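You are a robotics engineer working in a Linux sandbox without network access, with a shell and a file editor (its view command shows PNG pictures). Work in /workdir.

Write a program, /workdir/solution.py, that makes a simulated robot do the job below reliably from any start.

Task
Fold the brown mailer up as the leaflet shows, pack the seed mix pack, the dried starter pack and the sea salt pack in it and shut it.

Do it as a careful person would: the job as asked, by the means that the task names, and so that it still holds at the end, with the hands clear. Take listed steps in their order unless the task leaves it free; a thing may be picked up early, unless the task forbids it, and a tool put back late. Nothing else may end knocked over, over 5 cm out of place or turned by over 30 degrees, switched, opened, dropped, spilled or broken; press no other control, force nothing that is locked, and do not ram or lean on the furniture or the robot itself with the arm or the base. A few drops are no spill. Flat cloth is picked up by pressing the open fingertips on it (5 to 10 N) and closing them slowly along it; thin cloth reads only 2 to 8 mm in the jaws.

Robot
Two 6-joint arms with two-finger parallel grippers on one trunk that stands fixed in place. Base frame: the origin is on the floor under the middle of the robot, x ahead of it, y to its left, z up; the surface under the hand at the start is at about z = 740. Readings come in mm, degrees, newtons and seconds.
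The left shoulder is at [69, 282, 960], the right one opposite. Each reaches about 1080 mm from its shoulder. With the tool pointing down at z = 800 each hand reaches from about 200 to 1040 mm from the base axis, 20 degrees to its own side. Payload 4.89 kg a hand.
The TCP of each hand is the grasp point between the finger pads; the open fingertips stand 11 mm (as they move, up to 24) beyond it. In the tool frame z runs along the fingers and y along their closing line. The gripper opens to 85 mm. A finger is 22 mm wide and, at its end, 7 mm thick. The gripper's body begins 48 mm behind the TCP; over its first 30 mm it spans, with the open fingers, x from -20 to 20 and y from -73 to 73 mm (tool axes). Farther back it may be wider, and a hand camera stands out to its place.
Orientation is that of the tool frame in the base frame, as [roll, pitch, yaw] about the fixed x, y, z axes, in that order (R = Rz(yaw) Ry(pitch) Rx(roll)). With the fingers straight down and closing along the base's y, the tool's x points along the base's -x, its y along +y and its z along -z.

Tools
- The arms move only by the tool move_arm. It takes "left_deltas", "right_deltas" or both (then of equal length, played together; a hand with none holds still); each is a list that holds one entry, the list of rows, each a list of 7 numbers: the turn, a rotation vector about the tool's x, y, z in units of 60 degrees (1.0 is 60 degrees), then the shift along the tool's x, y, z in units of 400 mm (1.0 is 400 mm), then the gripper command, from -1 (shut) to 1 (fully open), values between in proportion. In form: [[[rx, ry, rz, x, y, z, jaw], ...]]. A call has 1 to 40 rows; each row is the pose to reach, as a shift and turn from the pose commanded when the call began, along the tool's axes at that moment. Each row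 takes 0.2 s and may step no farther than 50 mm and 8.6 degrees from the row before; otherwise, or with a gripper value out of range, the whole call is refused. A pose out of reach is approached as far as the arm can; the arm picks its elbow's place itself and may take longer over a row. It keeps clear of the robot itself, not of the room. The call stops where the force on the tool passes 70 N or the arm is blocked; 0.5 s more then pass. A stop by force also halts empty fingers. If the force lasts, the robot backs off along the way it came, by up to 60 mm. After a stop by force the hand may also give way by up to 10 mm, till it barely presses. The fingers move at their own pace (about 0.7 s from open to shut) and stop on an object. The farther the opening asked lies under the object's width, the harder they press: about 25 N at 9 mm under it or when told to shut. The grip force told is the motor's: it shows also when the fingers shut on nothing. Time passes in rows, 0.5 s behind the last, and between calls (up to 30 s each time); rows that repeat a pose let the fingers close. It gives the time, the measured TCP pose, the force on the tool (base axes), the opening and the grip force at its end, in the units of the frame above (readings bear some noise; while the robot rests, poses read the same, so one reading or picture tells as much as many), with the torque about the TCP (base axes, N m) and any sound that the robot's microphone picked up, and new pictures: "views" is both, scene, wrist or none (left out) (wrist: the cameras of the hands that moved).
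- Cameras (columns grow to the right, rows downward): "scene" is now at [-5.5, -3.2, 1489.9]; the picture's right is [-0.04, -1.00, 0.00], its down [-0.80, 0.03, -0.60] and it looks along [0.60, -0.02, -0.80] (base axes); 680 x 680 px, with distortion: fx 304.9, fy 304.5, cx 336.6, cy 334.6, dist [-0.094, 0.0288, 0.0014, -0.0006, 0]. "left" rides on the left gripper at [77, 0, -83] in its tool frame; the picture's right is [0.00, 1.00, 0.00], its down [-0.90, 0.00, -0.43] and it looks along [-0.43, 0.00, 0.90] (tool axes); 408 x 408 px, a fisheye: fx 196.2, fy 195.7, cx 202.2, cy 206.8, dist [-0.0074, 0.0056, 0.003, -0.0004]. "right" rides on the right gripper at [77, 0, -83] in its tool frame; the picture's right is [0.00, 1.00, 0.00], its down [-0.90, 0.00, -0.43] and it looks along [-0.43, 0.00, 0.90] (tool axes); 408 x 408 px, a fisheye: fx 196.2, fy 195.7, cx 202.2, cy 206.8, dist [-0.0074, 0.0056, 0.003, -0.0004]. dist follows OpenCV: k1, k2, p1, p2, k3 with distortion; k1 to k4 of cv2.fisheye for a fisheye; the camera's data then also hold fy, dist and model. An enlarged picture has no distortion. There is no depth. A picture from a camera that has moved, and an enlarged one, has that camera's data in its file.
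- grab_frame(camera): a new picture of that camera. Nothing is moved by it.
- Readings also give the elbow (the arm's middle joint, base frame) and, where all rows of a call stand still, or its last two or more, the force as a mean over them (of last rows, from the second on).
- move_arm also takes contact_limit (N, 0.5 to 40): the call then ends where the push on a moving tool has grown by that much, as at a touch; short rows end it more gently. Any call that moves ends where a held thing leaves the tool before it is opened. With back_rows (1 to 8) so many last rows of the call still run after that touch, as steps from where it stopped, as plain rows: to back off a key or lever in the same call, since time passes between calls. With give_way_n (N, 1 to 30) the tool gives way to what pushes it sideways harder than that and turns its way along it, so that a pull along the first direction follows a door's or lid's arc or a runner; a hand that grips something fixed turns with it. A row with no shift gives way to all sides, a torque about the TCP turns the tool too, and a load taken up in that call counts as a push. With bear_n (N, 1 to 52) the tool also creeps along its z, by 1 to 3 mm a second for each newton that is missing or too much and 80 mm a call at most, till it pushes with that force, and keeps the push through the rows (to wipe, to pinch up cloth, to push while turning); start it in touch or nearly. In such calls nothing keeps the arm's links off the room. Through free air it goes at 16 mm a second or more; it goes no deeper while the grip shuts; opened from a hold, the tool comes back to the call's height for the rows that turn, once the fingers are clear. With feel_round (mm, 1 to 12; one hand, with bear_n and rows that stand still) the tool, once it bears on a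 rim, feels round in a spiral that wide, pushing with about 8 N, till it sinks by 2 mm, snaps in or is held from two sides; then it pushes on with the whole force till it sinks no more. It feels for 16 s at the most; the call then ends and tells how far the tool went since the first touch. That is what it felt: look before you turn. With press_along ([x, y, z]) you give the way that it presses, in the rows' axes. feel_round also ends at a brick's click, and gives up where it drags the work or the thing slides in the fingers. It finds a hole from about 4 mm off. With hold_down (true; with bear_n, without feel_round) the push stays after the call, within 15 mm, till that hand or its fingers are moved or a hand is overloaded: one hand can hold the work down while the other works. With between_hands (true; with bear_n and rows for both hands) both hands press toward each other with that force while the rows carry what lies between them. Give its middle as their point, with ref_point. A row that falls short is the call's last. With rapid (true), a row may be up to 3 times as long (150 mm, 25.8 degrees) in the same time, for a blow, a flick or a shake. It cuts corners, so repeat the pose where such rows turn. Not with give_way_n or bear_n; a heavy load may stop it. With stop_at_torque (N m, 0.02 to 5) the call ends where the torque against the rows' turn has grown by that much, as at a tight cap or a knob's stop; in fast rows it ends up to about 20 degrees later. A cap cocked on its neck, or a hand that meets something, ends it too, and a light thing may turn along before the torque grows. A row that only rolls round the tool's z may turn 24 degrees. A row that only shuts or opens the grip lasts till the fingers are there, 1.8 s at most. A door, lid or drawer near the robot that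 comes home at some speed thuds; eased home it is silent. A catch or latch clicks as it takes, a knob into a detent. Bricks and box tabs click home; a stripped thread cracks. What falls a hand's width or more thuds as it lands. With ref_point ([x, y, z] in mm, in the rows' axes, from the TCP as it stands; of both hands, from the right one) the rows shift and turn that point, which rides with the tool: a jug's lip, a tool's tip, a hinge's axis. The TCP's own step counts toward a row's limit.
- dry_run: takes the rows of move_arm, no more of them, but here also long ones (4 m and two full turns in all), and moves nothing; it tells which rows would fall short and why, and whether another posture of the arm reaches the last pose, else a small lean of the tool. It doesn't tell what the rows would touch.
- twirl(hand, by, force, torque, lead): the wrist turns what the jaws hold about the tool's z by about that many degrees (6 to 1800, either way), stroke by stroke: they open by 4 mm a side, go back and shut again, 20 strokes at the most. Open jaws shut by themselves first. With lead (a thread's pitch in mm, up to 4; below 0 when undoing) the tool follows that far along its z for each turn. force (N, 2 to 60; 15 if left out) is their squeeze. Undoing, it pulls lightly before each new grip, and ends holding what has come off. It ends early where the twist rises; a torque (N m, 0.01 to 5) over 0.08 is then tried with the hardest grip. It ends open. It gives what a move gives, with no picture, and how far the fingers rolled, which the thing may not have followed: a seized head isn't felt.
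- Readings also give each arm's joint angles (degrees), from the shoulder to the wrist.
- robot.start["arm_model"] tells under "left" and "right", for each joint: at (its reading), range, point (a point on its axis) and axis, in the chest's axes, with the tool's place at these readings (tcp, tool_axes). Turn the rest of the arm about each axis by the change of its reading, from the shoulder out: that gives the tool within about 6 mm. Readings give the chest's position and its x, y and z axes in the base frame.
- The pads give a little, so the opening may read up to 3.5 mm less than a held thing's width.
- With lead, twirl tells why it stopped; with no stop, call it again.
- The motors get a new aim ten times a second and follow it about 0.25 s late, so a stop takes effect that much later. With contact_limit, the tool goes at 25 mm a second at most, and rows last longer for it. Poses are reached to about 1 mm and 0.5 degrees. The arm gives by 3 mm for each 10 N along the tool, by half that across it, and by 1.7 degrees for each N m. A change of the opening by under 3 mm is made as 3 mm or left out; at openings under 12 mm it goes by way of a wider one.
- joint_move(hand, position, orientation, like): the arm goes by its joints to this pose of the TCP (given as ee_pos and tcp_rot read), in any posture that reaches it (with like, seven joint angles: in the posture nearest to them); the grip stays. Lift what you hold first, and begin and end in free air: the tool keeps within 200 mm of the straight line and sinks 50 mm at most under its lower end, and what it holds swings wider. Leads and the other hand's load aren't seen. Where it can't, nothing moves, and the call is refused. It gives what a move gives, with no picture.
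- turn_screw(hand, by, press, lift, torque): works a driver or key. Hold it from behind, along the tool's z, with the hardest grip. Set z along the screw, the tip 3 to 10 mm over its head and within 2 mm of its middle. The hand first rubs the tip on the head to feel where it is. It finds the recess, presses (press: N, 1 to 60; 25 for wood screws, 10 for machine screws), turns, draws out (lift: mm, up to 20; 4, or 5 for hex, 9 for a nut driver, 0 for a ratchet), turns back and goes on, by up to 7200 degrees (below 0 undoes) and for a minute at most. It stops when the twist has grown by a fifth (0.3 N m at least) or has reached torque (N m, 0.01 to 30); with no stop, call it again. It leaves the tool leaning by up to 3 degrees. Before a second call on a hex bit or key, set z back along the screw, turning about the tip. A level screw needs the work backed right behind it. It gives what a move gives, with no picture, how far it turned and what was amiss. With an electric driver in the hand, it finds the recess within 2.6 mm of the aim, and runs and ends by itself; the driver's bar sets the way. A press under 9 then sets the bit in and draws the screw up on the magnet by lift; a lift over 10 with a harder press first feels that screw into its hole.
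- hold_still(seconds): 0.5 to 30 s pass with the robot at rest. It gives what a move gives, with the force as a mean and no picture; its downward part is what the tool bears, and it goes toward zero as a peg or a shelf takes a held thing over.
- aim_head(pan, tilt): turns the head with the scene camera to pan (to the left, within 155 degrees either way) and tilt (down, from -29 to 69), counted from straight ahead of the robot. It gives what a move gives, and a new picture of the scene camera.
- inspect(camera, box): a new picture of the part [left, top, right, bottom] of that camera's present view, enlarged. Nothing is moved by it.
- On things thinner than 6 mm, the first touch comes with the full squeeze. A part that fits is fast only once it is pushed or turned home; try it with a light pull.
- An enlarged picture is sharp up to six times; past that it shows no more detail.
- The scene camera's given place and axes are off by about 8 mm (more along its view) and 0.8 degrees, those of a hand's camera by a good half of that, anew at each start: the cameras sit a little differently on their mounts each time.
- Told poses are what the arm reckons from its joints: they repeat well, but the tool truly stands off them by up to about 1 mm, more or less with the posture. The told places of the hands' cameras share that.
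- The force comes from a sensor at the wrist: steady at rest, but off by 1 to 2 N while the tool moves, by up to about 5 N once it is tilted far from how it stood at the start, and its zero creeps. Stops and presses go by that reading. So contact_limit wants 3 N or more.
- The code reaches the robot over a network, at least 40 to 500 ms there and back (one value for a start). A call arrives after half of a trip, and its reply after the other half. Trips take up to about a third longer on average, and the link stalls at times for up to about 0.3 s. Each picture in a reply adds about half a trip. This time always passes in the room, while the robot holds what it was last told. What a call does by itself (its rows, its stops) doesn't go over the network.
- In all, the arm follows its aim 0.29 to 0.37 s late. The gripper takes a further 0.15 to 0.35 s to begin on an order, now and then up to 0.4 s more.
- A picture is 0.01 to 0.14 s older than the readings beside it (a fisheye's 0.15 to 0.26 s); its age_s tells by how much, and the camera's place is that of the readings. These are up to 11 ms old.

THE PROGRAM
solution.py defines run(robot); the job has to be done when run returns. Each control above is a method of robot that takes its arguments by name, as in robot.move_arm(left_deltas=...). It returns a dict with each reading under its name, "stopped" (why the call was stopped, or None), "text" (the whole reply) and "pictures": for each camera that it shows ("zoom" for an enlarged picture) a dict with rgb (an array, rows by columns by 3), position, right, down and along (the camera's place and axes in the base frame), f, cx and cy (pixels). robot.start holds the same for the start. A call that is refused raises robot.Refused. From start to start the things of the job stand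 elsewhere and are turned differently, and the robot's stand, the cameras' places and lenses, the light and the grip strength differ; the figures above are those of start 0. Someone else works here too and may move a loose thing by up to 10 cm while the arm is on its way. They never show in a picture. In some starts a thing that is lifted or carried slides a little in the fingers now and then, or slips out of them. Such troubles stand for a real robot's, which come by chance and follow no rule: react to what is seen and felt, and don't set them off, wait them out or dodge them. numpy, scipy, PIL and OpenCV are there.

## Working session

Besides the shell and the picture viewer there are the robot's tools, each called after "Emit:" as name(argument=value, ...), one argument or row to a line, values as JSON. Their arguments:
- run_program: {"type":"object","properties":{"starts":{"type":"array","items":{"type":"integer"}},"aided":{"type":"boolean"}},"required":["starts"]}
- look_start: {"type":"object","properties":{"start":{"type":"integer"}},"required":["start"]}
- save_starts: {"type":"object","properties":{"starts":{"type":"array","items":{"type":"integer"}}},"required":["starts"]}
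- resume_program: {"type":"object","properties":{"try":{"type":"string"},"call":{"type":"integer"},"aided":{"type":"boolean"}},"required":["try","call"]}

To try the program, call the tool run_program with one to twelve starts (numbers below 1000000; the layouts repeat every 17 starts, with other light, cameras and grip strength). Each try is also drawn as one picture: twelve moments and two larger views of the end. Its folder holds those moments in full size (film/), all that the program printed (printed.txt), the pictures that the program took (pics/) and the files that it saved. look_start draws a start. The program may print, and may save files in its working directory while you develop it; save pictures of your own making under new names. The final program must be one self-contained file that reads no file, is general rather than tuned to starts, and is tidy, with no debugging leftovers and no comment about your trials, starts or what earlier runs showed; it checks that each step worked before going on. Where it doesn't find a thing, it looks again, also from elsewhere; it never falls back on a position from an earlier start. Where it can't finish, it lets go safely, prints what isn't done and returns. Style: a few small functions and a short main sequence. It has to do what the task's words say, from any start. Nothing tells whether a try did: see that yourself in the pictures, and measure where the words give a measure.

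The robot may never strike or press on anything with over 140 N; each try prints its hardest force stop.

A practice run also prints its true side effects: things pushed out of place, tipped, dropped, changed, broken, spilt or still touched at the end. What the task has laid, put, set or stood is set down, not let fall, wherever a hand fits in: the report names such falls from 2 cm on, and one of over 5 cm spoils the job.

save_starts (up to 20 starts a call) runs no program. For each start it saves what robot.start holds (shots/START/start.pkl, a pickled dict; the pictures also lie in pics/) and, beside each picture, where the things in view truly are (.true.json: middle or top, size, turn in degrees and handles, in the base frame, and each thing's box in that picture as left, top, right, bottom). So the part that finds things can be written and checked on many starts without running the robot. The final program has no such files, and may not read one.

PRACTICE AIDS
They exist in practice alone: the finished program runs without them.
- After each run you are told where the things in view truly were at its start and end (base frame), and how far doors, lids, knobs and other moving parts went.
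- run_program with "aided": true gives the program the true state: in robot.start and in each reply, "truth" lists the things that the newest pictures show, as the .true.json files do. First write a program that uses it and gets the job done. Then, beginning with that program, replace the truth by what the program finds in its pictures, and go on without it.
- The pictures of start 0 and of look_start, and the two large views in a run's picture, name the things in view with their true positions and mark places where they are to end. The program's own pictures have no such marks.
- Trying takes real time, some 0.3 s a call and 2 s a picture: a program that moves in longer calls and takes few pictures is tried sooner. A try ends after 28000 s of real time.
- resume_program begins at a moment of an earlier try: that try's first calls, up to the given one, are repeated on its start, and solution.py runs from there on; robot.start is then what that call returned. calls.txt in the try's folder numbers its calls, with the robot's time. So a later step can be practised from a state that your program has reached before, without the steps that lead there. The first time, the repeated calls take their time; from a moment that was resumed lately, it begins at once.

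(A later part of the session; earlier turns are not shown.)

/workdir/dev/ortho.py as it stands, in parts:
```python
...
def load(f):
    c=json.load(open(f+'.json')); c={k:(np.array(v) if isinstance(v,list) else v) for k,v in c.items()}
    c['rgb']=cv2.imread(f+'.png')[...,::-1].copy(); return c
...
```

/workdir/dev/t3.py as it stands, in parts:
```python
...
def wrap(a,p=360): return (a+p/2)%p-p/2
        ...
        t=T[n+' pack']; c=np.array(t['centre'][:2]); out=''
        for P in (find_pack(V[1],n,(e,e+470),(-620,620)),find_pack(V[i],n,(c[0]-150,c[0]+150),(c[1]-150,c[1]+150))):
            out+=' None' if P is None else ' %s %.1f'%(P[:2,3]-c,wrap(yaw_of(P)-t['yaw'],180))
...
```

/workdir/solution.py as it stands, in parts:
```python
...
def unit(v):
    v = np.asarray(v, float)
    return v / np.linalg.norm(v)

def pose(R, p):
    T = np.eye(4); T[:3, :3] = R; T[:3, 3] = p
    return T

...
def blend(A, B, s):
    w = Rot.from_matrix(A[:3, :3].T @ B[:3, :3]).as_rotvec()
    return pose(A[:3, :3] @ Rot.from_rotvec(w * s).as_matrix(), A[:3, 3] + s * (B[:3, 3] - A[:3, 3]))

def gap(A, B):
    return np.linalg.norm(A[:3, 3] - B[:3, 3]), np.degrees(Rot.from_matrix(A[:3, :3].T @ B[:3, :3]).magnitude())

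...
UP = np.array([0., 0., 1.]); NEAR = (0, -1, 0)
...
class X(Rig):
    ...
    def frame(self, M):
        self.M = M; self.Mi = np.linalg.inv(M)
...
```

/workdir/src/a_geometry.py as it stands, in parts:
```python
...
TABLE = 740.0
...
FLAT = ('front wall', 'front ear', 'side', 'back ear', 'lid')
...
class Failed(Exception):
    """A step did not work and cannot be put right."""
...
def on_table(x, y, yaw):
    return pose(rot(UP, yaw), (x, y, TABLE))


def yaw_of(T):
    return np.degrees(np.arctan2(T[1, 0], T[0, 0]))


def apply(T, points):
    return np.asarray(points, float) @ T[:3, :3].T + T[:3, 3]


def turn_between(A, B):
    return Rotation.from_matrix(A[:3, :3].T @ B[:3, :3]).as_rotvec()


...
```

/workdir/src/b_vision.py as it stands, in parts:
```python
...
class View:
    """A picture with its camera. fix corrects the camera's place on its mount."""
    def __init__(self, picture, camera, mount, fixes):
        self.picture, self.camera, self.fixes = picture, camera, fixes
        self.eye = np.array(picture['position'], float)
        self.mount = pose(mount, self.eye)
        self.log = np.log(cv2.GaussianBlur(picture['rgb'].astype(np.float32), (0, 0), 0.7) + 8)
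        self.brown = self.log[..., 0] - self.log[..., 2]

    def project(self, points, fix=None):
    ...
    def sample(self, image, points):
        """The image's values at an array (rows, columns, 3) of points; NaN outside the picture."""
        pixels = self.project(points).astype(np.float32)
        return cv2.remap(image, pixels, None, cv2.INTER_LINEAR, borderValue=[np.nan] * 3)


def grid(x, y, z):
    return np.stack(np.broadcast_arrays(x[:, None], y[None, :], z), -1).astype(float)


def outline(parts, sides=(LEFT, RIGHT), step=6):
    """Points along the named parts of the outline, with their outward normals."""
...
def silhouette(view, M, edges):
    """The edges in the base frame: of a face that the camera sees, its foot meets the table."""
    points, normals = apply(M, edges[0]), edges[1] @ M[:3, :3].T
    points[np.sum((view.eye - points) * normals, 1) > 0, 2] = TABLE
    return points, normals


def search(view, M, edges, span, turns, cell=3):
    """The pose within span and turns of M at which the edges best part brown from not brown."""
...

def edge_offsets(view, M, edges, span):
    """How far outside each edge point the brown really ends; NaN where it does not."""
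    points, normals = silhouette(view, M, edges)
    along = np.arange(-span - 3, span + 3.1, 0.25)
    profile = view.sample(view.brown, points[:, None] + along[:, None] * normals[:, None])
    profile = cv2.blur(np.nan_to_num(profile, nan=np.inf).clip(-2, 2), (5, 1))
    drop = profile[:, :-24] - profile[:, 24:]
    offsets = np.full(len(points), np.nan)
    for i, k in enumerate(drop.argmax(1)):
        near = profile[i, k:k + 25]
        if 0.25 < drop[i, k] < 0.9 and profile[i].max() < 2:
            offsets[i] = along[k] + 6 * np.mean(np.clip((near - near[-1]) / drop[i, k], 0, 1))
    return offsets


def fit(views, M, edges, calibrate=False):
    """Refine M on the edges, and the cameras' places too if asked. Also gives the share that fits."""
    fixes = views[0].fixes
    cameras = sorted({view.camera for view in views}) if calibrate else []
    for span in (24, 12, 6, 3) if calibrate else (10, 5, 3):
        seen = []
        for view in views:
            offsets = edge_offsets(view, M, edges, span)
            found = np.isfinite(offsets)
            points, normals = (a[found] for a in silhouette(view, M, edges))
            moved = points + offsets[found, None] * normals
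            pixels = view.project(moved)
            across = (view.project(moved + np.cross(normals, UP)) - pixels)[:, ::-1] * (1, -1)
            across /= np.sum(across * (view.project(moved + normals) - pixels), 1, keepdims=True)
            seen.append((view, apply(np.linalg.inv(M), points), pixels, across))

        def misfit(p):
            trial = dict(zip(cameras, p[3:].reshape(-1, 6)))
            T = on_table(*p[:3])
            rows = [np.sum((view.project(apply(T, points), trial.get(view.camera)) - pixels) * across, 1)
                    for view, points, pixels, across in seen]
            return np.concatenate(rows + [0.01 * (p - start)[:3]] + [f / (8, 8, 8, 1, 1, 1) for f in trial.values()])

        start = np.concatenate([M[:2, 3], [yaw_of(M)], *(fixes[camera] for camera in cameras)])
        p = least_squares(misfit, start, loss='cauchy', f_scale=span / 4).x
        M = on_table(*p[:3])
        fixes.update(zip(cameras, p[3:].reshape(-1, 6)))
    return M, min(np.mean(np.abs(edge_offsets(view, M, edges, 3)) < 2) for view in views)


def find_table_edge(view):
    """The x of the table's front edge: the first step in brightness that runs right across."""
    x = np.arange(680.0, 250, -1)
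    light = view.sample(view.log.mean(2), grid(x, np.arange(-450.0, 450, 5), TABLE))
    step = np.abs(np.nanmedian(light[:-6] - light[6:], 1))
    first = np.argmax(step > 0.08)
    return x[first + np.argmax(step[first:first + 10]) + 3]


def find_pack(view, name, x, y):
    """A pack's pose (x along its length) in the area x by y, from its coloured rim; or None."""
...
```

```bash
cd /workdir && cat > dev/t4.py <<'E'
import sys,json,pickle,glob,time
exec(open('src/a_geometry.py').read()); exec(open('src/b_vision.py').read())
np.set_printoptions(precision=2, suppress=True, linewidth=200)
D=pickle.load(open(f'runs/045_start2/data.pkl','rb'))
fixes={k:np.zeros(6) for k in ('scene','left','right')}
cams=['scene']*5+['right']*4+['left']*2+['scene']
V=[View(d['pic'],c,d['mount'][:3,:3],fixes) for d,c in zip(D,cams)]
M=on_table(689,163,126); E=outline(FLAT)
ims=[]
for v in V[5:8]:
    b=cv2.cvtColor((np.clip(v.brown*250+80,0,255)).astype(np.uint8),cv2.COLOR_GRAY2RGB); b=cv2.resize(b,None,fx=1.3,fy=1.3)
    for u in v.project(silhouette(v,M,E)[0]): cv2.circle(b,tuple(((u+.5)*1.3-.5).round().astype(int)),1,(255,0,0),-1)
    ims.append(b)
cv2.imwrite('pics/s.png',np.hstack(ims)[...,::-1])
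v=V[6]; p,n=silhouette(v,M,E); a=np.arange(-12,13,1.5)
print(v.sample(v.brown,p[:,None]+a[:,None]*n[:,None])[::25])
x=np.arange(680.0,250,-1); v=V[1]
light = v.sample(v.log.mean(2), grid(x, np.arange(-450.0, 450, 5), TABLE))
print(np.nanmedian(light[:-6] - light[6:], 1)[:220:4])
E
python3 dev/t4.py
```

```text
[[0.48 0.48 0.47 0.47 0.46 0.44 0.41 0.38 0.33 0.27 0.22 0.17 0.12 0.08 0.06 0.04 0.02]
 [0.48 0.48 0.47 0.45 0.42 0.39 0.33 0.28 0.21 0.16 0.11 0.08 0.05 0.03 0.02 0.02 0.02]
 [0.37 0.36 0.32 0.27 0.23 0.2  0.18 0.16 0.15 0.14 0.13 0.13 0.12 0.12 0.11 0.11 0.11]
 [0.49 0.47 0.45 0.43 0.39 0.35 0.28 0.21 0.15 0.1  0.07 0.05 0.03 0.03 0.03 0.03 0.02]
 [0.47 0.47 0.46 0.45 0.44 0.41 0.36 0.29 0.21 0.15 0.09 0.06 0.04 0.03 0.03 0.03 0.03]
 [0.47 0.47 0.47 0.47 0.45 0.42 0.37 0.32 0.25 0.19 0.14 0.11 0.09 0.08 0.08 0.08 0.08]
 [0.48 0.48 0.48 0.48 0.48 0.47 0.47 0.46 0.42 0.38 0.32 0.25 0.19 0.14 0.09 0.06 0.04]
 [0.47 0.47 0.46 0.46 0.46 0.46 0.46 0.44 0.42 0.38 0.33 0.25 0.18 0.12 0.07 0.05 0.03]
 [0.46 0.46 0.46 0.46 0.46 0.46 0.46 0.45 0.44 0.42 0.37 0.29 0.2  0.12 0.06 0.04 0.03]
 [0.47 0.47 0.47 0.48 0.47 0.45 0.41 0.37 0.31 0.24 0.18 0.13 0.11 0.1  0.09 0.09 0.09]
 [0.48 0.48 0.48 0.47 0.46 0.43 0.39 0.33 0.26 0.2  0.15 0.11 0.1  0.09 0.09 0.09 0.09]]
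[ 0.   -0.   -0.   -0.   -0.   -0.    0.   -0.   -0.   -0.   -0.   -0.   -0.    0.    0.   -0.   -0.   -0.   -0.   -0.   -0.   -0.   -0.   -0.   -0.   -0.    0.    0.    0.    0.01  0.01  0.01  0.
  0.    0.   -0.   -0.   -0.   -0.    0.    0.    0.    0.    0.    0.   -0.   -0.    0.   -0.   -0.   -0.   -0.01  0.01  0.29  0.32]
```

View /workdir/pics/s.png

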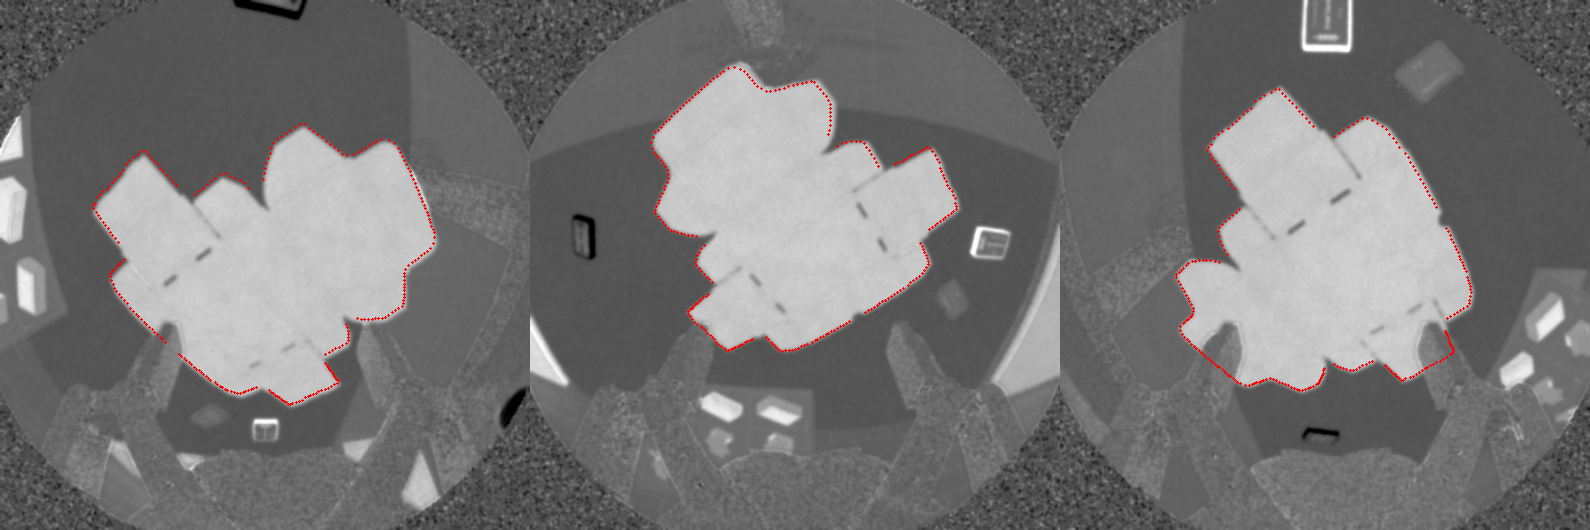

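```bash
cd /workdir && python3 - <<'E'
s=open('src/b_vision.py').read()
a=s.index('def edge_offsets'); b=s.index('def fit(')
s=s[:a]+'''def edge_offsets(view, M, edges, span):
    """How far outside each edge point the brown really ends; NaN where it does not end near it."""
    points, normals = silhouette(view, M, edges)
    pixel = 1 / np.median(np.linalg.norm(view.project(points + normals) - view.project(points), axis=1))
    step = max(pixel, 0.8) / 2
    count = int(span / step) + 9
    along = np.arange(-count, count + 1) * step
    rays = points[:, None] + along[:, None] * normals[:, None]
    brown, tint = view.sample(view.brown, rays), view.sample(view.tint, rays)
    offsets = np.full(len(points), np.nan)
    for i in np.flatnonzero(np.isfinite(brown).all(1)):
        k = np.argmax(np.convolve(tint[i], np.sign(np.arange(-8, 9)), 'valid'))
        near = tint[i, k:k + 17]
        if 0.25 < brown[i, k] - brown[i, k + 16] < 0.9 and 0 < k < len(along) - 17:
            offsets[i] = along[k] + step * (np.sum((near - near[-1]) / (near[0] - near[-1])) - 0.5)
    return offsets


'''+s[b:]
s=s.replace('''        self.log = np.log(cv2.GaussianBlur(picture['rgb'].astype(np.float32), (0, 0), 0.7) + 8)
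''','''        rgb = cv2.GaussianBlur(picture['rgb'].astype(np.float32), (0, 0), 0.7)
        self.log = np.log(rgb + 8)
        self.tint = rgb[..., 0] - rgb[..., 2]
''')
s=s.replace("(24, 12, 6, 3) if calibrate else (10, 5, 3)","(24, 16, 8, 4, 4) if calibrate else (10, 5, 3)").replace("edge_offsets(view, M, edges, 3)) < 2)","edge_offsets(view, M, edges, 4)) < 2.5)")
open('src/b_vision.py','w').write(s)
t=open('dev/t3.py').read()
t=t.replace("find_pack(V[1],n","find_pack(V[4 if i==8 else 3],n")
open('dev/t3.py','w').write(t)
E
python3 dev/t3.py
```

```text
2 true [689.0, 163.0, 741.0] 126.0 coarse [706. 156.] 126.0 0.3
  scene [705.7  156.61] 126.39 0.624031007751938
  wrist [695.52 158.96] 125.46 0.14728682170542637
  calib [689.02 165.49] 125.12 0.624031007751938 {'scene': array([  9.21, -16.77,   7.63,  -0.44,  -0.18,   0.8 ]), 'left': array([0., 0., 0., 0., 0., 0.]), 'right': array([-0.16,  2.21, -4.12,  0.31, -0.18, -0.78])} 0.9
      scene 1.0 0.08 0.64 [-0.03 -0.01] 0.0
      scene 1.0 0.07 0.97 [0.57 0.32] -0.01
      right 0.89 -0.12 1.17 [0.13 1.01] 0.38
      right 0.71 0.14 1.54 [-1.88 -0.96] -0.43
      right 0.81 -0.11 1.06 [ 0.92 -1.15] -0.18
  edge 440.0
   sea salt  [-9.88  4.93] -0.7 [1.86 1.39] -0.5
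   seed mix  [5.5 0. ] -1.0 [-1.13 -1.12] -1.0
   dried starter  [5.97 2.07] -1.2 [-6.    0.75] 1.0
5 true [641.0, -34.0, 741.0] -97.0 coarse [646. -20.] -96.00000000000001 0.3
  scene [648.03 -18.68] -97.14 0.9728682170542635
  wrist [641.69 -30.09] -97.64 0.2868217054263566
  calib [641.99 -32.26] -98.12 0.8488372093023255 {'scene': array([  5.33, -10.56,  -1.11,   0.62,  -0.06,   1.35]), 'left': array([0., 0., 0., 0., 0., 0.]), 'right': array([ 2.2 , -0.98,  3.87, -0.3 , -0.08, -0.53])} 0.8
      scene 1.0 0.0 0.78 [ 0.03 -0.02] -0.01
      scene 1.0 -0.17 0.94 [0.7  0.46] -0.0
      right 0.87 0.19 0.86 [-0.19 -0.3 ] 0.1
      right 0.98 0.04 0.76 [0.16 0.08] -0.12
      right 0.88 -0.2 0.74 [-0.03  0.14] 0.02
  edge 503.0
   sea salt  [-5.33 -0.62] -0.9 [3.1  2.39] -0.2
   seed mix  [ 6.68 -0.8 ] -0.9 [ 1.88 -1.29] 0.1
   dried starter  [6.89 0.87] -1.3 [ 1.7  -2.38] -0.0
8 true [590.0, 9.0, 741.0] -124.0 coarse [586.  12.] -123.00000000000001 0.3
  scene [587.32  12.45] -123.99 0.9961240310077519
  wrist [591.88  12.64] -123.53 0.2131782945736434
  calib [590.39  10.33] -123.59 0.7596899224806202 {'scene': array([-0.38,  2.92,  4.05,  0.22,  0.26, -0.37]), 'left': array([0., 0., 0., 0., 0., 0.]), 'right': array([-1.98,  3.27,  6.92, -0.01, -0.62,  0.18])} 0.9
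      scene 1.0 -0.01 0.65 [-0.01 -0.03] -0.01
      scene 1.0 -0.18 0.94 [0.69 0.71] 0.01
      right 0.81 0.2 1.29 [-0.19  0.34] 0.43
      right 0.96 -0.16 0.85 [-0.61 -0.11] -0.02
      right 0.86 -0.23 0.89 [ 0.46 -0.33] -0.05
  edge 400.0
   sea salt  [-0.75  1.5 ] -0.4 [ 2.85 -3.45] -0.4
   seed mix  [ 0.52 -0.03] -0.3 [-1.85  2.25] 0.2
   dried starter  [0.84 0.32] -0.0 [-5.62  1.88] -1.0
```

```bash
cd /workdir && python3 - <<'E'
import re,glob,numpy as np
np.set_printoptions(precision=2,suppress=True)
for f in sorted(glob.glob('runs/03[17]_*/log.txt')+glob.glob('runs/045_start2/log.txt')+glob.glob('runs/044*/log.txt')):
    for side in 'lr':
        out=[]
        for l in open(f):
            p=l.split()
            if p[2]!=side: continue
            v=[np.array(x.split(),float) for x in re.findall(r'\[([-\d\. ]+)\]',l)[:3]]
            d=v[1]-v[0]
            out.append(('*' if 'bear' in l or 'cont' in l else 'F' if np.linalg.norm(v[2])>3 else '')+'(%.1f,%.1f,%.1f)'%tuple(d))
        print(f[5:16],side,' '.join(out[:22]))
E
grep -h -o 'stop.*' runs/*/printed.txt | sed 's/[0-9]\+/N/g' | sort | uniq -c | sort -rn | head -8 | cut -c1-260; head -5 runs/045_start2/calls.txt | cut -c1-200
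```

```text
031_start12 l F(0.1,0.5,0.7) F(0.1,0.5,0.7) F(0.1,0.2,1.5) (0.1,-0.3,-0.1) F(0.7,-0.4,6.5) F(-1.2,0.3,6.0) (0.0,-0.5,-0.4) (-0.3,-0.7,0.3) (-0.1,-0.1,0.0)
031_start12 r (-0.2,-0.1,0.1) (-0.1,-0.8,0.5) (-0.2,0.3,0.4)
037_start12 l (-0.1,0.6,0.0) (0.0,0.2,-0.4) (0.0,0.0,-0.3) (0.1,0.0,1.0) (0.0,0.7,0.9) (-0.3,0.5,0.8) (-0.6,-0.1,1.1) (-0.5,0.0,0.4) (0.4,0.1,0.1) (0.1,0.0,-0.1) (-0.2,-0.4,0.5) (-0.3,-0.2,0.2) F(-0.1,-0.1,1.6) (-0.2,-0.5,1.5) (0.2,0.3,0.8) (0.2,-0.2,1.3) (0.1,-0.3,0.5) (0.0,0.3,0.1) (0.1,0.1,-0.1)
037_start12 r (0.1,-0.4,0.1) (0.2,-0.4,0.1) (0.4,-0.3,0.0) (0.8,-0.9,-0.1) (0.9,-0.8,0.8) (0.6,-1.2,1.3) (0.5,-1.5,1.7) (0.6,-0.3,-0.5) (0.2,0.4,-0.2) (0.2,0.4,-1.2) (0.2,-0.2,-0.4) (0.1,0.0,-0.9) (0.6,-0.6,-0.2)
044_start12 l F(-0.6,0.2,-0.3) (-0.3,0.0,-0.2) (0.2,-0.2,-0.1) F(-0.5,-0.5,1.4) (-0.4,-0.1,1.3) F(-0.6,-0.3,2.0) F(-0.6,0.7,1.9) F(-0.4,0.4,1.4) (-0.2,0.5,0.3) (-0.4,0.3,0.2) (-1.1,-1.1,-0.3)
044_start12 r (-0.4,-0.3,-0.7) (-0.3,-0.6,-0.2) (-1.0,-0.7,-0.3) (-0.4,-0.5,-0.5) (-0.9,0.1,1.0) (-0.3,-0.1,-0.5) (-0.6,-0.9,-0.2) (-1.3,-0.3,-0.6) (-0.5,-0.8,-0.2) (0.2,-0.6,-0.7)
045_start2/ l (-0.2,-0.1,0.2) (-0.6,0.4,-0.1) (0.0,0.4,0.3) (-0.1,0.7,-0.1)
045_start2/ r (0.4,0.6,0.2) (0.6,-0.2,-0.2) (0.0,0.6,0.0) (0.5,0.4,1.1) (0.1,-0.3,0.0) (1.0,0.1,0.3) (0.4,0.3,-0.6) (-0.2,-0.2,-0.1) *(-0.2,-0.3,3.7) *(0.1,-0.1,-0.1) *(-0.8,-1.6,0.1) *(1.3,0.6,0.2) *(-2.8,-4.1,0.0) *(2.1,3.1,-0.2) (0.2,0.0,0.5) (0.2,0.0,0.5)
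     14 stop: stopped in row N (right hand): the force on the tool changed by as much as was a
      7 stop: stopped in row N (left hand): the force on the tool changed by as much as was as
      3 stopped in row N (right hand): the force on the tool changed by as much as was asked; the commanded pose now lies on the row's line, as far along as the tool got
      2 stopped: stopped in row N (right hand): the force on the tool changed by as much as was asked; the commanded pose now lies on the row's line, as far along as the tool got
      2 stop: stopped in row N (left hand): the held thing left the tool; the commanded pose is now the measured one
      1 stopped: stopped in row N (left hand): the force on the tool changed by as much as was asked; the commanded pose now lies on the row's line, as far along as the tool got
      1 stopped', 'text', 'clock', 'left_ee_pos', 'left_tcp_rot', 'left_force', 'left_mean force', 'left_ft_torque', 'left_width', 'left_finger_force', 'left_joint angles', 'left_elbow', 'right_ee_pos', 'right_tcp_rot', 'right_force', 'right_mean force', 'righ
      1 stopped', 'text', 'clock', 'left_ee_pos', 'left_tcp_rot', 'left_force', 'left_ft_torque', 'left_width', 'left_finger_force', 'left_joint angles', 'left_elbow', 'right_ee_pos', 'right_tcp_rot', 'right_force', 'right_ft_torque', 'right_width', 'right_fin
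1 3.1 s move_arm
2 4.3 s aim_head
3 4.5 s inspect
4 4.7 s inspect
5 4.9 s inspect
```

```bash
cd /workdir && cat > src/c_rig.py <<'E'
# ---------------------------------------------------------------- the robot

def reach(jaw):
    """How far the fingertips stand beyond the TCP at this opening."""
    return np.sqrt(57.15**2 - (jaw / 2 - 5.3)**2) - 33.2


def lean(angle, side):
    """The way from the fingertips to the wrist, leaning out to one side."""
    return np.array([side * sin(angle), 0, cos(angle)])


class Rig:
    """The robot and what it knows: the mailer's pose M, the table's edge, its cameras' true places.

    A waypoint is (pose of the TCP in the base frame, opening of the jaws).
    """

    def __init__(self, robot):
        self.robot, self.last = robot, robot.start
        self.aim = {side: (self.measured(side), self.width(side)) for side in HAND}
        self.fixes = {camera: np.zeros(6) for camera in ('scene', 'left', 'right')}
        self.M = on_table(0, 0, -90)
        self.edge = self.scene = None

    def measured(self, side):
        R = Rotation.from_euler('xyz', self.last[HAND[side] + '_tcp_rot'], degrees=True).as_matrix()
        return pose(R, self.last[HAND[side] + '_ee_pos'])

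    def width(self, side):
        return self.last[HAND[side] + '_width']

    def force(self, side):
        return np.array(self.last[HAND[side] + '_force']) @ self.M[:3, :3]

    def tip(self, side):
        return apply(np.linalg.inv(self.M) @ self.measured(side), (0, 0, reach(self.width(side))))

    def at(self, point, back=UP, camera=(0, -1, 0), spot=(0, 0), jaw=0, frame=None):
        """The waypoint that puts a spot (tool x, y) of the fingertips' plane on a point.

        back is the way to the wrist, camera the side on which the hand's camera stands out.
        """
        z = -unit(back)
        x = unit(camera - z * np.dot(camera, z))
        R = np.column_stack([x, np.cross(z, x), z])
        return (self.M if frame is None else frame) @ pose(R, point - R @ (*spot, reach(jaw))), jaw

    def shifted(self, waypoint, shift):
        return pose(np.eye(3), self.M[:3, :3] @ shift) @ waypoint[0], waypoint[1]

    def move(self, side, way, **options):
        return self.move_all({side: way}, **options)

    def move_all(self, ways, step=40, carrying=False, **options):
        """Take the hands through their waypoints together. False if a touch or a loss ended it."""
        rows = {side: [self.aim[side]] for side in ways}
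        for goals in zip(*(way if isinstance(way, list) else [way] for way in ways.values())):
            starts = [rows[side][-1][0] for side in ways]
            gaps = np.array([gap(start, goal[0]) for start, goal in zip(starts, goals)])
            count = max(1, int(np.ceil((gaps / (step, 8)).max())))
            for side, start, (goal, jaw) in zip(ways, starts, goals):
                rows[side] += [(blend(start, goal, (i + 1) / count), jaw) for i in range(count)]
        for first in range(1, len(rows[side]), 40):
            stopped = self.play({side: r[first:first + 40] for side, r in rows.items()}, options)
            if 'held thing left' in stopped and not carrying:
                done = first + int(stopped.split('row ')[1].split()[0]) - 1
                return self.move_all({side: r[done:] for side, r in rows.items()}, step, **options)
            if 'held thing left' in stopped or (stopped and 'contact_limit' in options):
                return False
            if stopped or 'out of reach' in self.last['text']:
                raise Failed('a move fell short: ' + (stopped or 'out of reach'))
        return True

    def play(self, rows, options):
        """One call of move_arm; gives why it stopped, or ''."""
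        deltas = {}
        for side, way in rows.items():
            T = self.aim[side][0]
            deltas[HAND[side] + '_deltas'] = [[
                [*(turn_between(T, goal) / np.radians(60)).tolist(),
                 *((goal[:3, 3] - T[:3, 3]) @ T[:3, :3] / 400).tolist(), float(min(jaw / 42.5 - 1, 1))]
                for goal, jaw in way]]
        self.last = self.robot.move_arm(**deltas, **options)
        for side, way in rows.items():
            (goal, jaw), measured = way[-1], self.measured(side)
            if self.last['stopped'] or 'bear_n' in options:
                goal = measured
            elif np.linalg.norm(self.force(side)) < 3:
                goal = measured if gap(goal, measured)[0] > 2.5 else blend(goal, measured, 0.4)
            self.aim[side] = goal, jaw
        return self.last['stopped'] or ''

    def rise(self, side, height=160):
        if self.tip(side)[2] < height - 5:
            self.move(side, self.shifted(self.aim[side], UP * (height - self.tip(side)[2])))

    def scene_view(self, point, half=115):
        """An enlarged picture of the scene camera round a point of the base frame."""
        u, v = np.clip(self.scene.project(point), half, len(self.scene.log) - half).astype(int).tolist()
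        reply = self.robot.inspect(camera='scene', box=[u - half, v - half, u + half, v + half])
        return View(reply['pictures']['zoom'], 'scene', np.eye(3), self.fixes)

    def hand_view(self, side, way):
        """Go that way, come to rest and take a picture with the hand's camera."""
        self.move(side, way + way[-1:] * 3)
        reply = self.robot.grab_frame(camera=HAND[side])
        return View(reply['pictures'][HAND[side]], HAND[side], self.measured(side)[:3, :3], self.fixes)


E
cat > src/d_setup.py <<'E'
# ---------------------------------------------------------------- finding the things

BASE = on_table(0, 0, 0)
NEAR = np.array([-1.0, 0.0, 0.0])
MIDDLE = np.array([0.0, 58.0, 0.0])


def clear_view(rig, x=450):
    """Both hands up and out to their sides."""
    for side in HAND:
        rig.rise(side)
    rig.move_all({side: [rig.at((x, -520 * side, 270), camera=NEAR, jaw=85, frame=BASE)] * 2 for side in HAND})


def survey(rig):
    """Find the flat mailer and the table's edge, and measure the cameras' places on the mailer."""
    for x, tilt in ((450, 50), (350, 45), (520, 55)):
        clear_view(rig, x)
        rig.scene = View(rig.robot.aim_head(pan=0, tilt=tilt)['pictures']['scene'], 'scene', np.eye(3), rig.fixes)
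        wide = rig.scene_view((650, 0, TABLE), 230)
        M = search(wide, on_table(650, 0, 0), outline(FLAT, step=12), 320, range(0, 360, 3), 4)
        middle = apply(M, MIDDLE)
        views = [rig.scene_view(middle)]
        M, share = fit(views, M, outline(FLAT))
        if share < 0.3:
            continue
        for shift, camera in (((0, -170, 220), (0, -1, 0)), ((-70, 0, 290), NEAR), ((0, 170, 220), (0, 1, 0))):
            views.append(rig.hand_view(RIGHT, [rig.at(middle * (1, 1, 0) + shift, camera=camera, jaw=85, frame=BASE)]))
        rig.M, share = fit(views, M, outline(FLAT), calibrate=True)
        rig.edge = find_table_edge(wide)
        if share > 0.5 and rig.edge:
            return clear_view(rig)
        rig.fixes.update({camera: np.zeros(6) for camera in rig.fixes})
    raise Failed('the flat mailer was not found')


def locate(rig, parts, sides=(LEFT, RIGHT)):
    """Find the mailer anew by these parts of its outline; gives how far it has moved."""
    edges = outline(parts, sides)
    for attempt in range(3):
        view = rig.scene_view(apply(rig.M, MIDDLE), 140 if attempt else 115)
        M = search(view, rig.M, edges, 130, range(-45, 46, 3)) if attempt else rig.M
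        M, share = fit([view], M, edges)
        if share > (0.4 if attempt else 0.6):
            moved, rig.M = gap(M, rig.M), M
            return moved[0] + 2 * moved[1]
        if attempt:
            clear_view(rig)
    raise Failed('the mailer is lost from sight')


def packs_on_table(rig):
    """The poses of the packs that the scene camera sees on the table."""
    packs = {}
    for y in (380, -380, 0):
        view = rig.scene_view((rig.edge + 200, y, TABLE), 115)
        for name in PACKS.keys() - packs.keys():
            P = find_pack(view, name, (rig.edge - 30, rig.edge + 560), (y - 290, y + 290))
            if P is not None:
                packs[name] = P
        if len(packs) == len(PACKS):
            break
    return packs


# ---------------------------------------------------------------- handling the packs

def side_of(P):
    return LEFT if P[1, 3] > 0 else RIGHT


def pick(rig, side, name, P, depth=5):
    """Grip a pack across its width and lift it just clear of the others. False if it is not there."""
    width = PACKS[name][2]
    way = [rig.at((*P[:2, 3], 160), camera=NEAR, jaw=width + 24, frame=BASE)]
    for attempt in range(4):
        view = rig.hand_view(side, way)
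        seen = find_pack(view, name, P[0, 3] + (-150, 150), P[1, 3] + (-150, 150))
        if seen is None:
            return False
        steady, P = attempt and gap(seen, P)[0] < 5, seen

        def over(z, jaw=width + 24):
            return rig.at((0, 0, z), camera=(-np.sign(P[0, 0]), 0, 0), jaw=jaw, frame=P)

        way = [over(65)]
        if steady:
            break
    rig.move(side, over(24))
    if not rig.move(side, over(depth + 4), step=6, contact_limit=9):
        return False
    grip = over(depth, width)[0]
    rig.move(side, [(grip, width + 10)] * 2 + [(grip, width - 6)] * 5)
    return carry(rig, side, name, [rig.shifted(rig.aim[side], 21 * UP)], step=12)


def carry(rig, side, name, way, **options):
    """Take a gripped pack along the waypoints. False if it is no longer in the jaws."""
    width = PACKS[name][2]
    rig.move(side, [(T, width - 6) for T, _ in way], carrying=True, **options)
    return abs(rig.width(side) - width + 0.5) < 3 and 'held thing left' not in (rig.last['stopped'] or '')


def let_go(rig, side, jaw):
    rig.move(side, [(rig.aim[side][0], jaw)] * 4)


def free_spot(rig, P, others, swept):
    """The nearest place on the same side of the table that is out of everything's way."""
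    spots = grid(rig.edge + np.arange(70.0, 340, 15), np.sign(P[1, 3]) * np.arange(370.0, 475, 15), TABLE)
    for spot in sorted(spots.reshape(-1, 3), key=lambda spot: np.linalg.norm(spot - P[:3, 3])):
        if nearest(spot, swept) > 80 and all(np.linalg.norm(spot - Q[:3, 3]) > 125 for Q in others):
            return spot
    raise Failed('there is no free place for a pack')


def nearest(point, points):
    return np.linalg.norm(points - point, axis=1).min()


def make_room(rig):
    """Move aside the packs that lie where the mailer will be turned and folded."""
    for attempt in range(9):
        clear_view(rig, 450 if attempt % 2 == 0 else 350)
        locate(rig, FLAT)
        packs = packs_on_table(rig)
        swept = np.vstack([apply(M, outline(FLAT)[0]) for M in tow_path(rig)])
        near = [name for name, P in packs.items() if abs(P[1, 3]) < 340 or nearest(P[:3, 3], swept) < 60]
        if not near and len(packs) == len(PACKS):
            return
        for name in near[:1]:
            P = packs.pop(name)
            side, width = side_of(P), PACKS[name][2]
            spot = free_spot(rig, P, packs.values(), swept)
            way = [rig.at((*spot[:2], z), camera=NEAR, jaw=width, frame=BASE) for z in (26, 5.5)]
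            if pick(rig, side, name, P) and carry(rig, side, name, way[:1], step=25):
                carry(rig, side, name, way[1:], step=6)
            let_go(rig, side, width + 20)
    raise Failed('the packs could not all be found and moved aside')


# ---------------------------------------------------------------- turning the flat mailer

TOW_POINTS = [(side * x, y) for side in HAND for x, y in ((220, 0), (135, -98), (122, 208), (0, 290), (45, -100))]


def fold_place(rig):
    """Where the mailer is folded: lid away from the robot, front wall over the table's edge."""
    return on_table(rig.edge + 92, 0, -90)


def tow_path(rig):
    """The poses on the way to the folding place: first shifted, then turned about the middle."""
    start, end = apply(rig.M, MIDDLE), apply(fold_place(rig), MIDDLE)
    turn = (-90 - yaw_of(rig.M) + 180) % 360 - 180
    path = [(middle, 0) for middle in np.linspace(start, end, 2 + int(np.linalg.norm(end - start) / 20))]
    path += [(end, angle) for angle in np.linspace(0, turn, 2 + int(abs(turn) / 5))[1:]]
    return [on_table(*middle[:2], yaw_of(rig.M) + angle) @ pose(np.eye(3), -MIDDLE) for middle, angle in path]


def tow(rig):
    """Press a fingertip of each hand on the mailer and tow it as far as both can follow."""
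    path = tow_path(rig)

    def merit(pair):
        left, right = (np.array([apply(M, (*point, 0)) for M in path]) for point in pair)
        x, apart = np.c_[left[:, 0], right[:, 0]], left[:, 1] - right[:, 1]
        good = (x.min(1) > rig.edge + 18) & (x.max(1) < 860) & (apart > 200) & (np.linalg.norm(left - right, axis=1) > 320)
        count = np.argmin(np.append(good, False))
        return count, apart[:count].min(initial=999)

    pair = max(((a, b) for a in TOW_POINTS for b in TOW_POINTS), key=merit)

    def fingers(poses, z):
        return {side: [rig.at((*apply(M, (*point, 0))[:2], z), camera=NEAR, frame=BASE) for M in poses]
                for side, point in zip((LEFT, RIGHT), pair)}

    rig.move_all(fingers(path[:1], 90))
    rig.move_all(fingers(path[:1], 22))
    rig.move_all(fingers(path[:1], 0), step=5, contact_limit=5)
    rig.move_all({side: [rig.aim[side]] * 3 for side in HAND}, bear_n=10)
    poses = path[:max(merit(pair)[0], 1)]
    rig.move_all(fingers(poses, np.mean([rig.tip(side)[2] for side in HAND])), step=20, bear_n=10)
    rig.move_all({side: rig.shifted(rig.aim[side], 90 * UP) for side in HAND})
    rig.M = poses[-1]


def place_mailer(rig):
    for attempt in range(8):
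        locate(rig, FLAT)
        x, y = rig.M[:2, 3] - fold_place(rig)[:2, 3]
        if abs(x) < 7 and abs(y) < 25 and gap(rig.M, fold_place(rig))[1] < 2.5:
            return
        tow(rig)
    raise Failed("the mailer could not be brought to the table's edge")


E
python3 - <<'E'
s=open('/workdir/src/b_vision.py').read()
s=s.replace("    return x[first + np.argmax(step[first:first + 10]) + 3]","    return x[first + np.argmax(step[first:first + 10]) + 3] if first else None")
open('/workdir/src/b_vision.py','w').write(s)
E
cat > dev/wrap.py <<'E'

# ======================= dev wrapper =======================
import json, time as _time
np.set_printoptions(precision=1, suppress=True, linewidth=220)
class Spy:
    def __init__(self, robot, n=0): self._r, self.n = robot, n
    def __getattr__(self, k):
        f = getattr(self._r, k)
        if k in ('start', 'Refused'): return f
        def call(**a):
            r = f(**a); self.n += 1
            if 'truth' in r and r['truth']: self.truth = {t['name'].replace('brown mailer ', ''): t for t in r['truth']}
            for l in r['text'].split('\n'):
                if any(w in l for w in ('sound', 'click', 'short', 'heard', 'thud', 'crack')): log('   !! c%d %s' % (self.n, l[:160]), True)
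            return r
        return call
def log(t, show=False):
    open('log.txt', 'a').write(t + '\n')
    if show: print(t)
_play = Rig.play
def play(self, rows, o):
    st = _play(self, rows, o)
    for s in rows:
        T, j = rows[s][-1]; goal = apply(np.linalg.inv(self.M) @ T, (0, 0, reach(j)))
        log('c%d t%.0f %s n%d %s goal %s at %s w%.1f F%s %s' % (self.robot.n, self.last['clock'], HAND[s][0], len(rows[s]), ','.join('%s=%s' % (k[:4], v) for k, v in o.items() if k != 'press_along'), goal, self.tip(s), self.width(s), self.force(s), st[30:70]))
    return st
Rig.play = play
_fit = fit
def fit(views, M, edges, calibrate=False):
    r = _fit(views, M, edges, calibrate); log('   fit %s %.1f share %.2f' % (r[0][:2, 3], yaw_of(r[0]), r[1])); return r
HIDE = []
def state(rig):
    return dict(M=rig.M.tolist(), edge=rig.edge, fixes={k: v.tolist() for k, v in rig.fixes.items()}, jaw=[float(rig.aim[s][1]) for s in (LEFT, RIGHT)])
def report(rig, tag):
    if AIDED and rig.scene is not None:
        rig.robot.truth = {}
        rig.scene_view(apply(rig.M, (0, 30, 50)), 100)
        T = rig.robot.truth; m = T.get('brown mailer'); out = ''
        if m:
            y = m['yaw']
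            for a, b in (('right inner wall', 'left inner wall'), ('right outer wall', 'left outer wall')):
                if a in T and b in T:
                    d = np.subtract(T[a]['pivot'], T[b]['pivot']); y = np.degrees(np.arctan2(d[1], d[0])); break
            out = 'true in M %s %.1f tilt %s |' % (apply(np.linalg.inv(rig.M), m['centre'])[:2], (y - yaw_of(rig.M) + 180) % 360 - 180, m.get('tilt'))
        out += ' '.join('%s=%.0f' % (''.join(w[0] for w in n.split()).upper(), t['now']) for n, t in sorted(T.items()) if 'now' in t and abs(t['now']) > 1.5 and not any(w in n for w in HIDE))
        tag += ' ' + out
    log('c%d t%.0f %s' % (rig.robot.n, rig.last['clock'], tag), True)
    open('state.txt', 'a').write('%d %s\n' % (rig.robot.n, json.dumps(state(rig))))
def traced(name):
    f = globals()[name]
    def g(rig, *a, **k):
        label = '%s%s' % (name, tuple(x for x in a if isinstance(x, (int, str))) or '')
        try: r = f(rig, *a, **k)
        except Exception as e:
            report(rig, label + ' RAISED %s' % str(e)[:120]); raise
        report(rig, label + ('' if r is None or isinstance(r, np.ndarray) else ' -> %s' % r)); return r
    globals()[name] = g
def begin(robot, trace, n=0, st=None):
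    global AIDED
    AIDED = 'truth' in robot.start
    for name in trace.split(): traced(name)
    rig = Rig(Spy(robot, n))
    if st:
        rig.M, rig.edge = np.array(st['M']), st['edge']; rig.fixes.update({k: np.array(v) for k, v in st['fixes'].items()})
        for s, j in zip((LEFT, RIGHT), st['jaw']): rig.aim[s] = rig.aim[s][0], j
        rig.scene = View(rig.robot.grab_frame(camera='scene')['pictures']['scene'], 'scene', np.eye(3), rig.fixes)
    return rig
E
cat > dev/e.py <<'E'
def run(robot):
    rig = begin(robot, 'survey make_room pick tow place_mailer')
    survey(rig); print(rig.edge, {k: np.round(v, 2).tolist() for k, v in rig.fixes.items()})
    make_room(rig); place_mailer(rig)
E
cat > dev/b.sh <<'E'
#!/bin/bash
# dev build: src + wrapper + experiment
cd /workdir; cat src/[a-y]_*.py dev/wrap.py ${1:-dev/e.py} > solution.py; python3 -c "import ast;ast.parse(open('solution.py').read())"
E
cat > dev/p.sh <<'E'
#!/bin/bash
# printed.txt of every start of the last run (or of the run given)
cd /workdir; n=${1:-$(ls runs | tail -1 | cut -d_ -f1)}; for d in runs/${n}_*; do echo $d; cat $d/printed.txt | cut -c1-260 | sed 's/  */ /g; s/\[ /[/g'; done
E
cat > dev/l.sh <<'E'
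#!/bin/bash
# l.sh run_dir_prefix from to : call log
cd /workdir; f=$(ls -d runs/$1* | tail -1)/log.txt; awk -v a=${2:-0} -v b=${3:-9999} '{if(substr($1,1,1)=="c")n=substr($1,2)+0; if(n>=a&&n<=b)print}' $f | sed 's/  */ /g; s/\[ /[/g'
E
chmod +x dev/*.sh; dev/b.sh
```

```text
(no output)
```

Emit:
run_program(
  starts=[2,12],
  aided=true,
)

```text
start 2: the program crashed; ended at 16 s after 10 calls; force stops 0; side effects: none; picture: runs/046_start2/film.png
truly, at the start (base frame, mm): brown mailer middle [689.0, 163.0, 741.0], turned 126.0 degrees; seed mix pack middle [760.0, 433.0, 748.0], turned -134.0 degrees; brown mailer inside top [686.0, 161.0, 743.0], turned 126.0 degrees; dried starter pack middle [639.0, 492.0, 748.0], turned 89.0 degrees; sea salt pack middle [631.0, -284.0, 748.0], turned -17.0 degrees; brown mailer left lid wing middle [602.0, -53.0, 741.0], turned to 0.0 degrees (shut 90.0, open 0.0); brown mailer right inner wall middle [558.0, 342.0, 741.0], turned to 0.0 degrees (shut 90.0, open 0.0); brown mailer tuck flap middle [453.0, -9.0, 741.0], turned to -0.0 degrees (shut 90.0, open 0.0); brown mailer lid middle [530.0, 47.0, 741.0], turned to -0.0 degrees (shut 90.0, open 0.0); brown mailer left back ear middle [689.0, -2.0, 741.0], turned to 0.0 degrees (shut 90.0, open 0.0); brown mailer right wall top middle [581.0, 311.0, 741.0], turned to 0.0 degrees (shut 90.0, open 0.0); brown mailer back wall middle [608.0, 105.0, 741.0], turned to -0.0 degrees (shut 90.0, open 0.0); brown mailer right outer wall middle [604.0, 280.0, 741.0], turned to 0.0 degrees (shut 90.0, open 0.0); brown mailer right front ear middle [689.0, 329.0, 741.0], turned to -0.0 degrees (shut 90.0, open 0.0); brown mailer right lid wing middle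 [456.0, 147.0, 741.0], turned to 0.0 degrees (shut 90.0, open 0.0); brown mailer left outer wall middle [774.0, 47.0, 741.0], turned to 0.0 degrees (shut 90.0, open 0.0)
truly, at the end (base frame, mm): brown mailer middle [689.0, 163.0, 741.0], turned 126.0 degrees; seed mix pack middle [760.0, 433.0, 748.0], turned -134.0 degrees; brown mailer inside top [686.0, 161.0, 743.0], turned 126.0 degrees; dried starter pack middle [639.0, 492.0, 748.0], turned 89.0 degrees; sea salt pack middle [631.0, -284.0, 748.0], turned -17.0 degrees; brown mailer right outer wall middle [604.0, 280.0, 741.0], turned to 0.0 degrees (shut 90.0, open 0.0); brown mailer right wall top middle [581.0, 311.0, 741.0], turned to 0.0 degrees (shut 90.0, open 0.0); brown mailer right front ear middle [689.0, 329.0, 741.0], turned to -0.0 degrees (shut 90.0, open 0.0); brown mailer right back ear middle [531.0, 214.0, 741.0], turned to 0.0 degrees (shut 90.0, open 0.0); brown mailer right inner wall middle [558.0, 342.0, 741.0], turned to 0.0 degrees (shut 90.0, open 0.0); brown mailer front wall middle [769.0, 222.0, 741.0], turned to 0.0 degrees (shut 90.0, open 0.0); brown mailer back wall middle [608.0, 105.0, 741.0], turned to -0.0 degrees (shut 90.0, open 0.0); brown mailer right lid wing middle [456.0, 147.0, 741.0], turned to 0.0 degrees (shut 90.0, open 0.0); brown mailer lid middle [530.0, 47.0, 741.0], turned to -0.0 degrees (shut 90.0, open 0.0); brown mailer left outer wall middle [774.0, 47.0, 741.0], turned to 0.0 degrees (shut 90.0, open 0.0); brown mailer left front ear middle [847.0, 113.0, 741.0], turned to -0.0 degrees (shut 90.0, open 0.0)
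truly, parts that move: brown mailer left lid wing turns from 90 (shut) to 0 (open) degrees: 0 at the start, 0 to 0 on the way, 0 at the end; brown mailer right inner wall turns from 90 (shut) to 0 (open) degrees: 0 at the start, 0 to 0 on the way, 0 at the end; brown mailer tuck flap turns from 90 (shut) to 0 (open) degrees: -0 at the start, -0 to -0 on the way, -0 at the end; brown mailer lid turns from 90 (shut) to 0 (open) degrees: -0 at the start, -0 to -0 on the way, -0 at the end; brown mailer left back ear turns from 90 (shut) to 0 (open) degrees: 0 at the start, 0 to 0 on the way, 0 at the end; brown mailer right wall top turns from 90 (shut) to 0 (open) degrees: 0 at the start, 0 to 0 on the way, 0 at the end; brown mailer back wall turns from 90 (shut) to 0 (open) degrees: -0 at the start, -0 to -0 on the way, -0 at the end; brown mailer right outer wall turns from 90 (shut) to 0 (open) degrees: 0 at the start, 0 to 0 on the way, 0 at the end
   !! c9 right hand out of reach, approached as far as the arm can: row 9 (row 9: joint 3 at its end (1 is at the shoulder); short by 6.0 mm and 2.0 degrees)
c10 t16 survey RAISED a move fell short: out of reach true in M [-163.  689.] -143.8 tilt 0 |
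Traceback (most recent call last):
  File "solution.py", line 627, in run
    survey(rig); print(rig.edge, {k: np.round(v, 2).tolist() for k, v in rig.fixes.items()})
    ~~~~~~^^^^^
  File "solution.py", line 610, in g
    try: r = f(rig, *a, **k)
             ~^^^^^^^^^^^^^^
  File "solution.py", line 388, in survey
    views.append(rig.hand_view(RIGHT, [rig.at(middle * (1, 1, 0) + shift, camera=camera, jaw=85, frame=BASE)]))
                 ~~~~~~~~~~~~~^^^^^^^^^^^^^^^^^^^^^^^^^^^^^^^^^^^^^^^^^^^^^^^^^^^^^^^^^^^^^^^^^^^^^^^^^^^^^^^^
  File "solution.py", line 356, in hand_view
    self.move(side, way + way[-1:] * 3)
    ~~~~~~~~~^^^^^^^^^^^^^^^^^^^^^^^^^^
  File "solution.py", line 303, in move
    return self.move_all({side: way}, **options)
           ~~~~~~~~~~~~~^^^^^^^^^^^^^^^^^^^^^^^^
  File "solution.py", line 322, in move_all
    raise Failed('a move fell short: ' + (stopped or 'out of reach'))
<run_path>.Failed: a move fell short: out of reach

start 12: the program ran to its end; ended at 86 s after 69 calls; force stops 0; side effects: none; picture: runs/046_start12/film.png
truly, at the start (base frame, mm): brown mailer middle [484.0, -55.0, 741.0], turned -88.0 degrees; seed mix pack middle [812.0, 157.0, 748.0], turned 155.0 degrees; brown mailer inside top [488.0, -55.0, 743.0], turned -88.0 degrees; dried starter pack middle [470.0, 280.0, 748.0], turned 48.0 degrees; sea salt pack middle [562.0, -411.0, 748.0], turned 30.0 degrees; brown mailer right back ear middle [587.0, -186.0, 741.0], turned to 0.0 degrees (shut 90.0, open 0.0); brown mailer right inner wall middle [492.0, -276.0, 741.0], turned to 0.0 degrees (shut 90.0, open 0.0); brown mailer right wall top middle [490.0, -238.0, 741.0], turned to 0.0 degrees (shut 90.0, open 0.0); brown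 mailer right lid wing middle [686.0, -172.0, 741.0], turned to 0.0 degrees (shut 90.0, open 0.0); brown mailer right outer wall middle [489.0, -199.0, 741.0], turned to 0.0 degrees (shut 90.0, open 0.0); brown mailer left inner wall middle [477.0, 166.0, 741.0], turned to 0.0 degrees (shut 90.0, open 0.0); brown mailer left back ear middle [578.0, 82.0, 741.0], turned to 0.0 degrees (shut 90.0, open 0.0); brown mailer left wall top middle [479.0, 128.0, 741.0], turned to 0.0 degrees (shut 90.0, open 0.0); brown mailer left outer wall middle [480.0, 89.0, 741.0], turned to 0.0 degrees (shut 90.0, open 0.0); brown mailer left lid wing middle [678.0, 75.0, 741.0], turned to 0.0 degrees (shut 90.0, open 0.0); brown mailer right front ear middle [391.0, -192.0, 741.0], turned to 0.0 degrees (shut 90.0, open 0.0)
truly, at the end (base frame, mm): brown mailer middle [491.0, -8.0, 742.0], turned -90.0 degrees; seed mix pack middle [723.0, 370.0, 748.0], turned -180.0 degrees; brown mailer inside top [495.0, -8.0, 743.0], turned -90.0 degrees; dried starter pack middle [469.0, 370.0, 748.0], turned 0.0 degrees; sea salt pack middle [562.0, -411.0, 748.0], turned 30.0 degrees; brown mailer left inner wall middle [490.0, 213.0, 742.0], turned to 0.0 degrees (shut 90.0, open 0.0); brown mailer right inner wall middle [493.0, -229.0, 741.0], turned to 0.0 degrees (shut 90.0, open 0.0); brown mailer right wall top middle [493.0, -191.0, 742.0], turned to -0.0 degrees (shut 90.0, open 0.0); brown mailer left wall top middle [490.0, 175.0, 742.0], turned to -0.0 degrees (shut 90.0, open 0.0); brown mailer right outer wall middle [492.0, -152.0, 742.0], turned to 0.0 degrees (shut 90.0, open 0.0); brown mailer left outer wall middle [490.0, 136.0, 742.0], turned to 0.0 degrees (shut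 90.0, open 0.0); brown mailer right front ear middle [394.0, -143.0, 742.0], turned to 0.0 degrees (shut 90.0, open 0.0); brown mailer right back ear middle [590.0, -141.0, 742.0], turned to 0.0 degrees (shut 90.0, open 0.0); brown mailer left back ear middle [589.0, 126.0, 742.0], turned to 0.0 degrees (shut 90.0, open 0.0); brown mailer left front ear middle [392.0, 125.0, 742.0], turned to 0.0 degrees (shut 90.0, open 0.0); brown mailer right lid wing middle [690.0, -131.0, 742.0], turned to 0.0 degrees (shut 90.0, open 0.0)
truly, parts that move: brown mailer right back ear turns from 90 (shut) to 0 (open) degrees: 0 at the start, 0 to 0 on the way, 0 at the end; brown mailer right inner wall turns from 90 (shut) to 0 (open) degrees: 0 at the start, 0 to 0.1 on the way, 0 at the end; brown mailer right wall top turns from 90 (shut) to 0 (open) degrees: 0 at the start, -0.1 to 0 on the way, -0 at the end; brown mailer right lid wing turns from 90 (shut) to 0 (open) degrees: 0 at the start, 0 to 0 on the way, 0 at the end; brown mailer right outer wall turns from 90 (shut) to 0 (open) degrees: 0 at the start, 0 to 0 on the way, 0 at the end; brown mailer left inner wall turns from 90 (shut) to 0 (open) degrees: 0 at the start, 0 to 0 on the way, 0 at the end; brown mailer left back ear turns from 90 (shut) to 0 (open) degrees: 0 at the start, 0 to 0 on the way, 0 at the end; brown mailer left wall top turns from 90 (shut) to 0 (open) degrees: 0 at the start, 0 to 0 on the way, -0 at the end
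c20 t28 survey true in M [-0.  -1.9] 0.5 tilt 0 |
400.0 {'scene': [12.63, -3.88, -11.07, 0.21, 0.65, -0.07], 'left': [0.0, 0.0, 0.0, 0.0, 0.0, 0.0], 'right': [-5.69, -3.6, 4.64, 0.1, 0.55, -0.3]}
c33 t42 pick(-1, 'seed mix') -> True true in M [ 0. -2.] 0.2 tilt 0 |
c50 t65 pick(-1, 'dried starter') -> True true in M [ 0.  -1.9] 0.2 tilt 0 |
c59 t74 make_room true in M [ 0.2 -1.9] 0.5 tilt 0 |
c67 t85 tow true in M [ 8. -1.] 0.5 tilt 0 |
c69 t85 place_mailer true in M [-0.2 -2.2] 0.4 tilt 0 |
```

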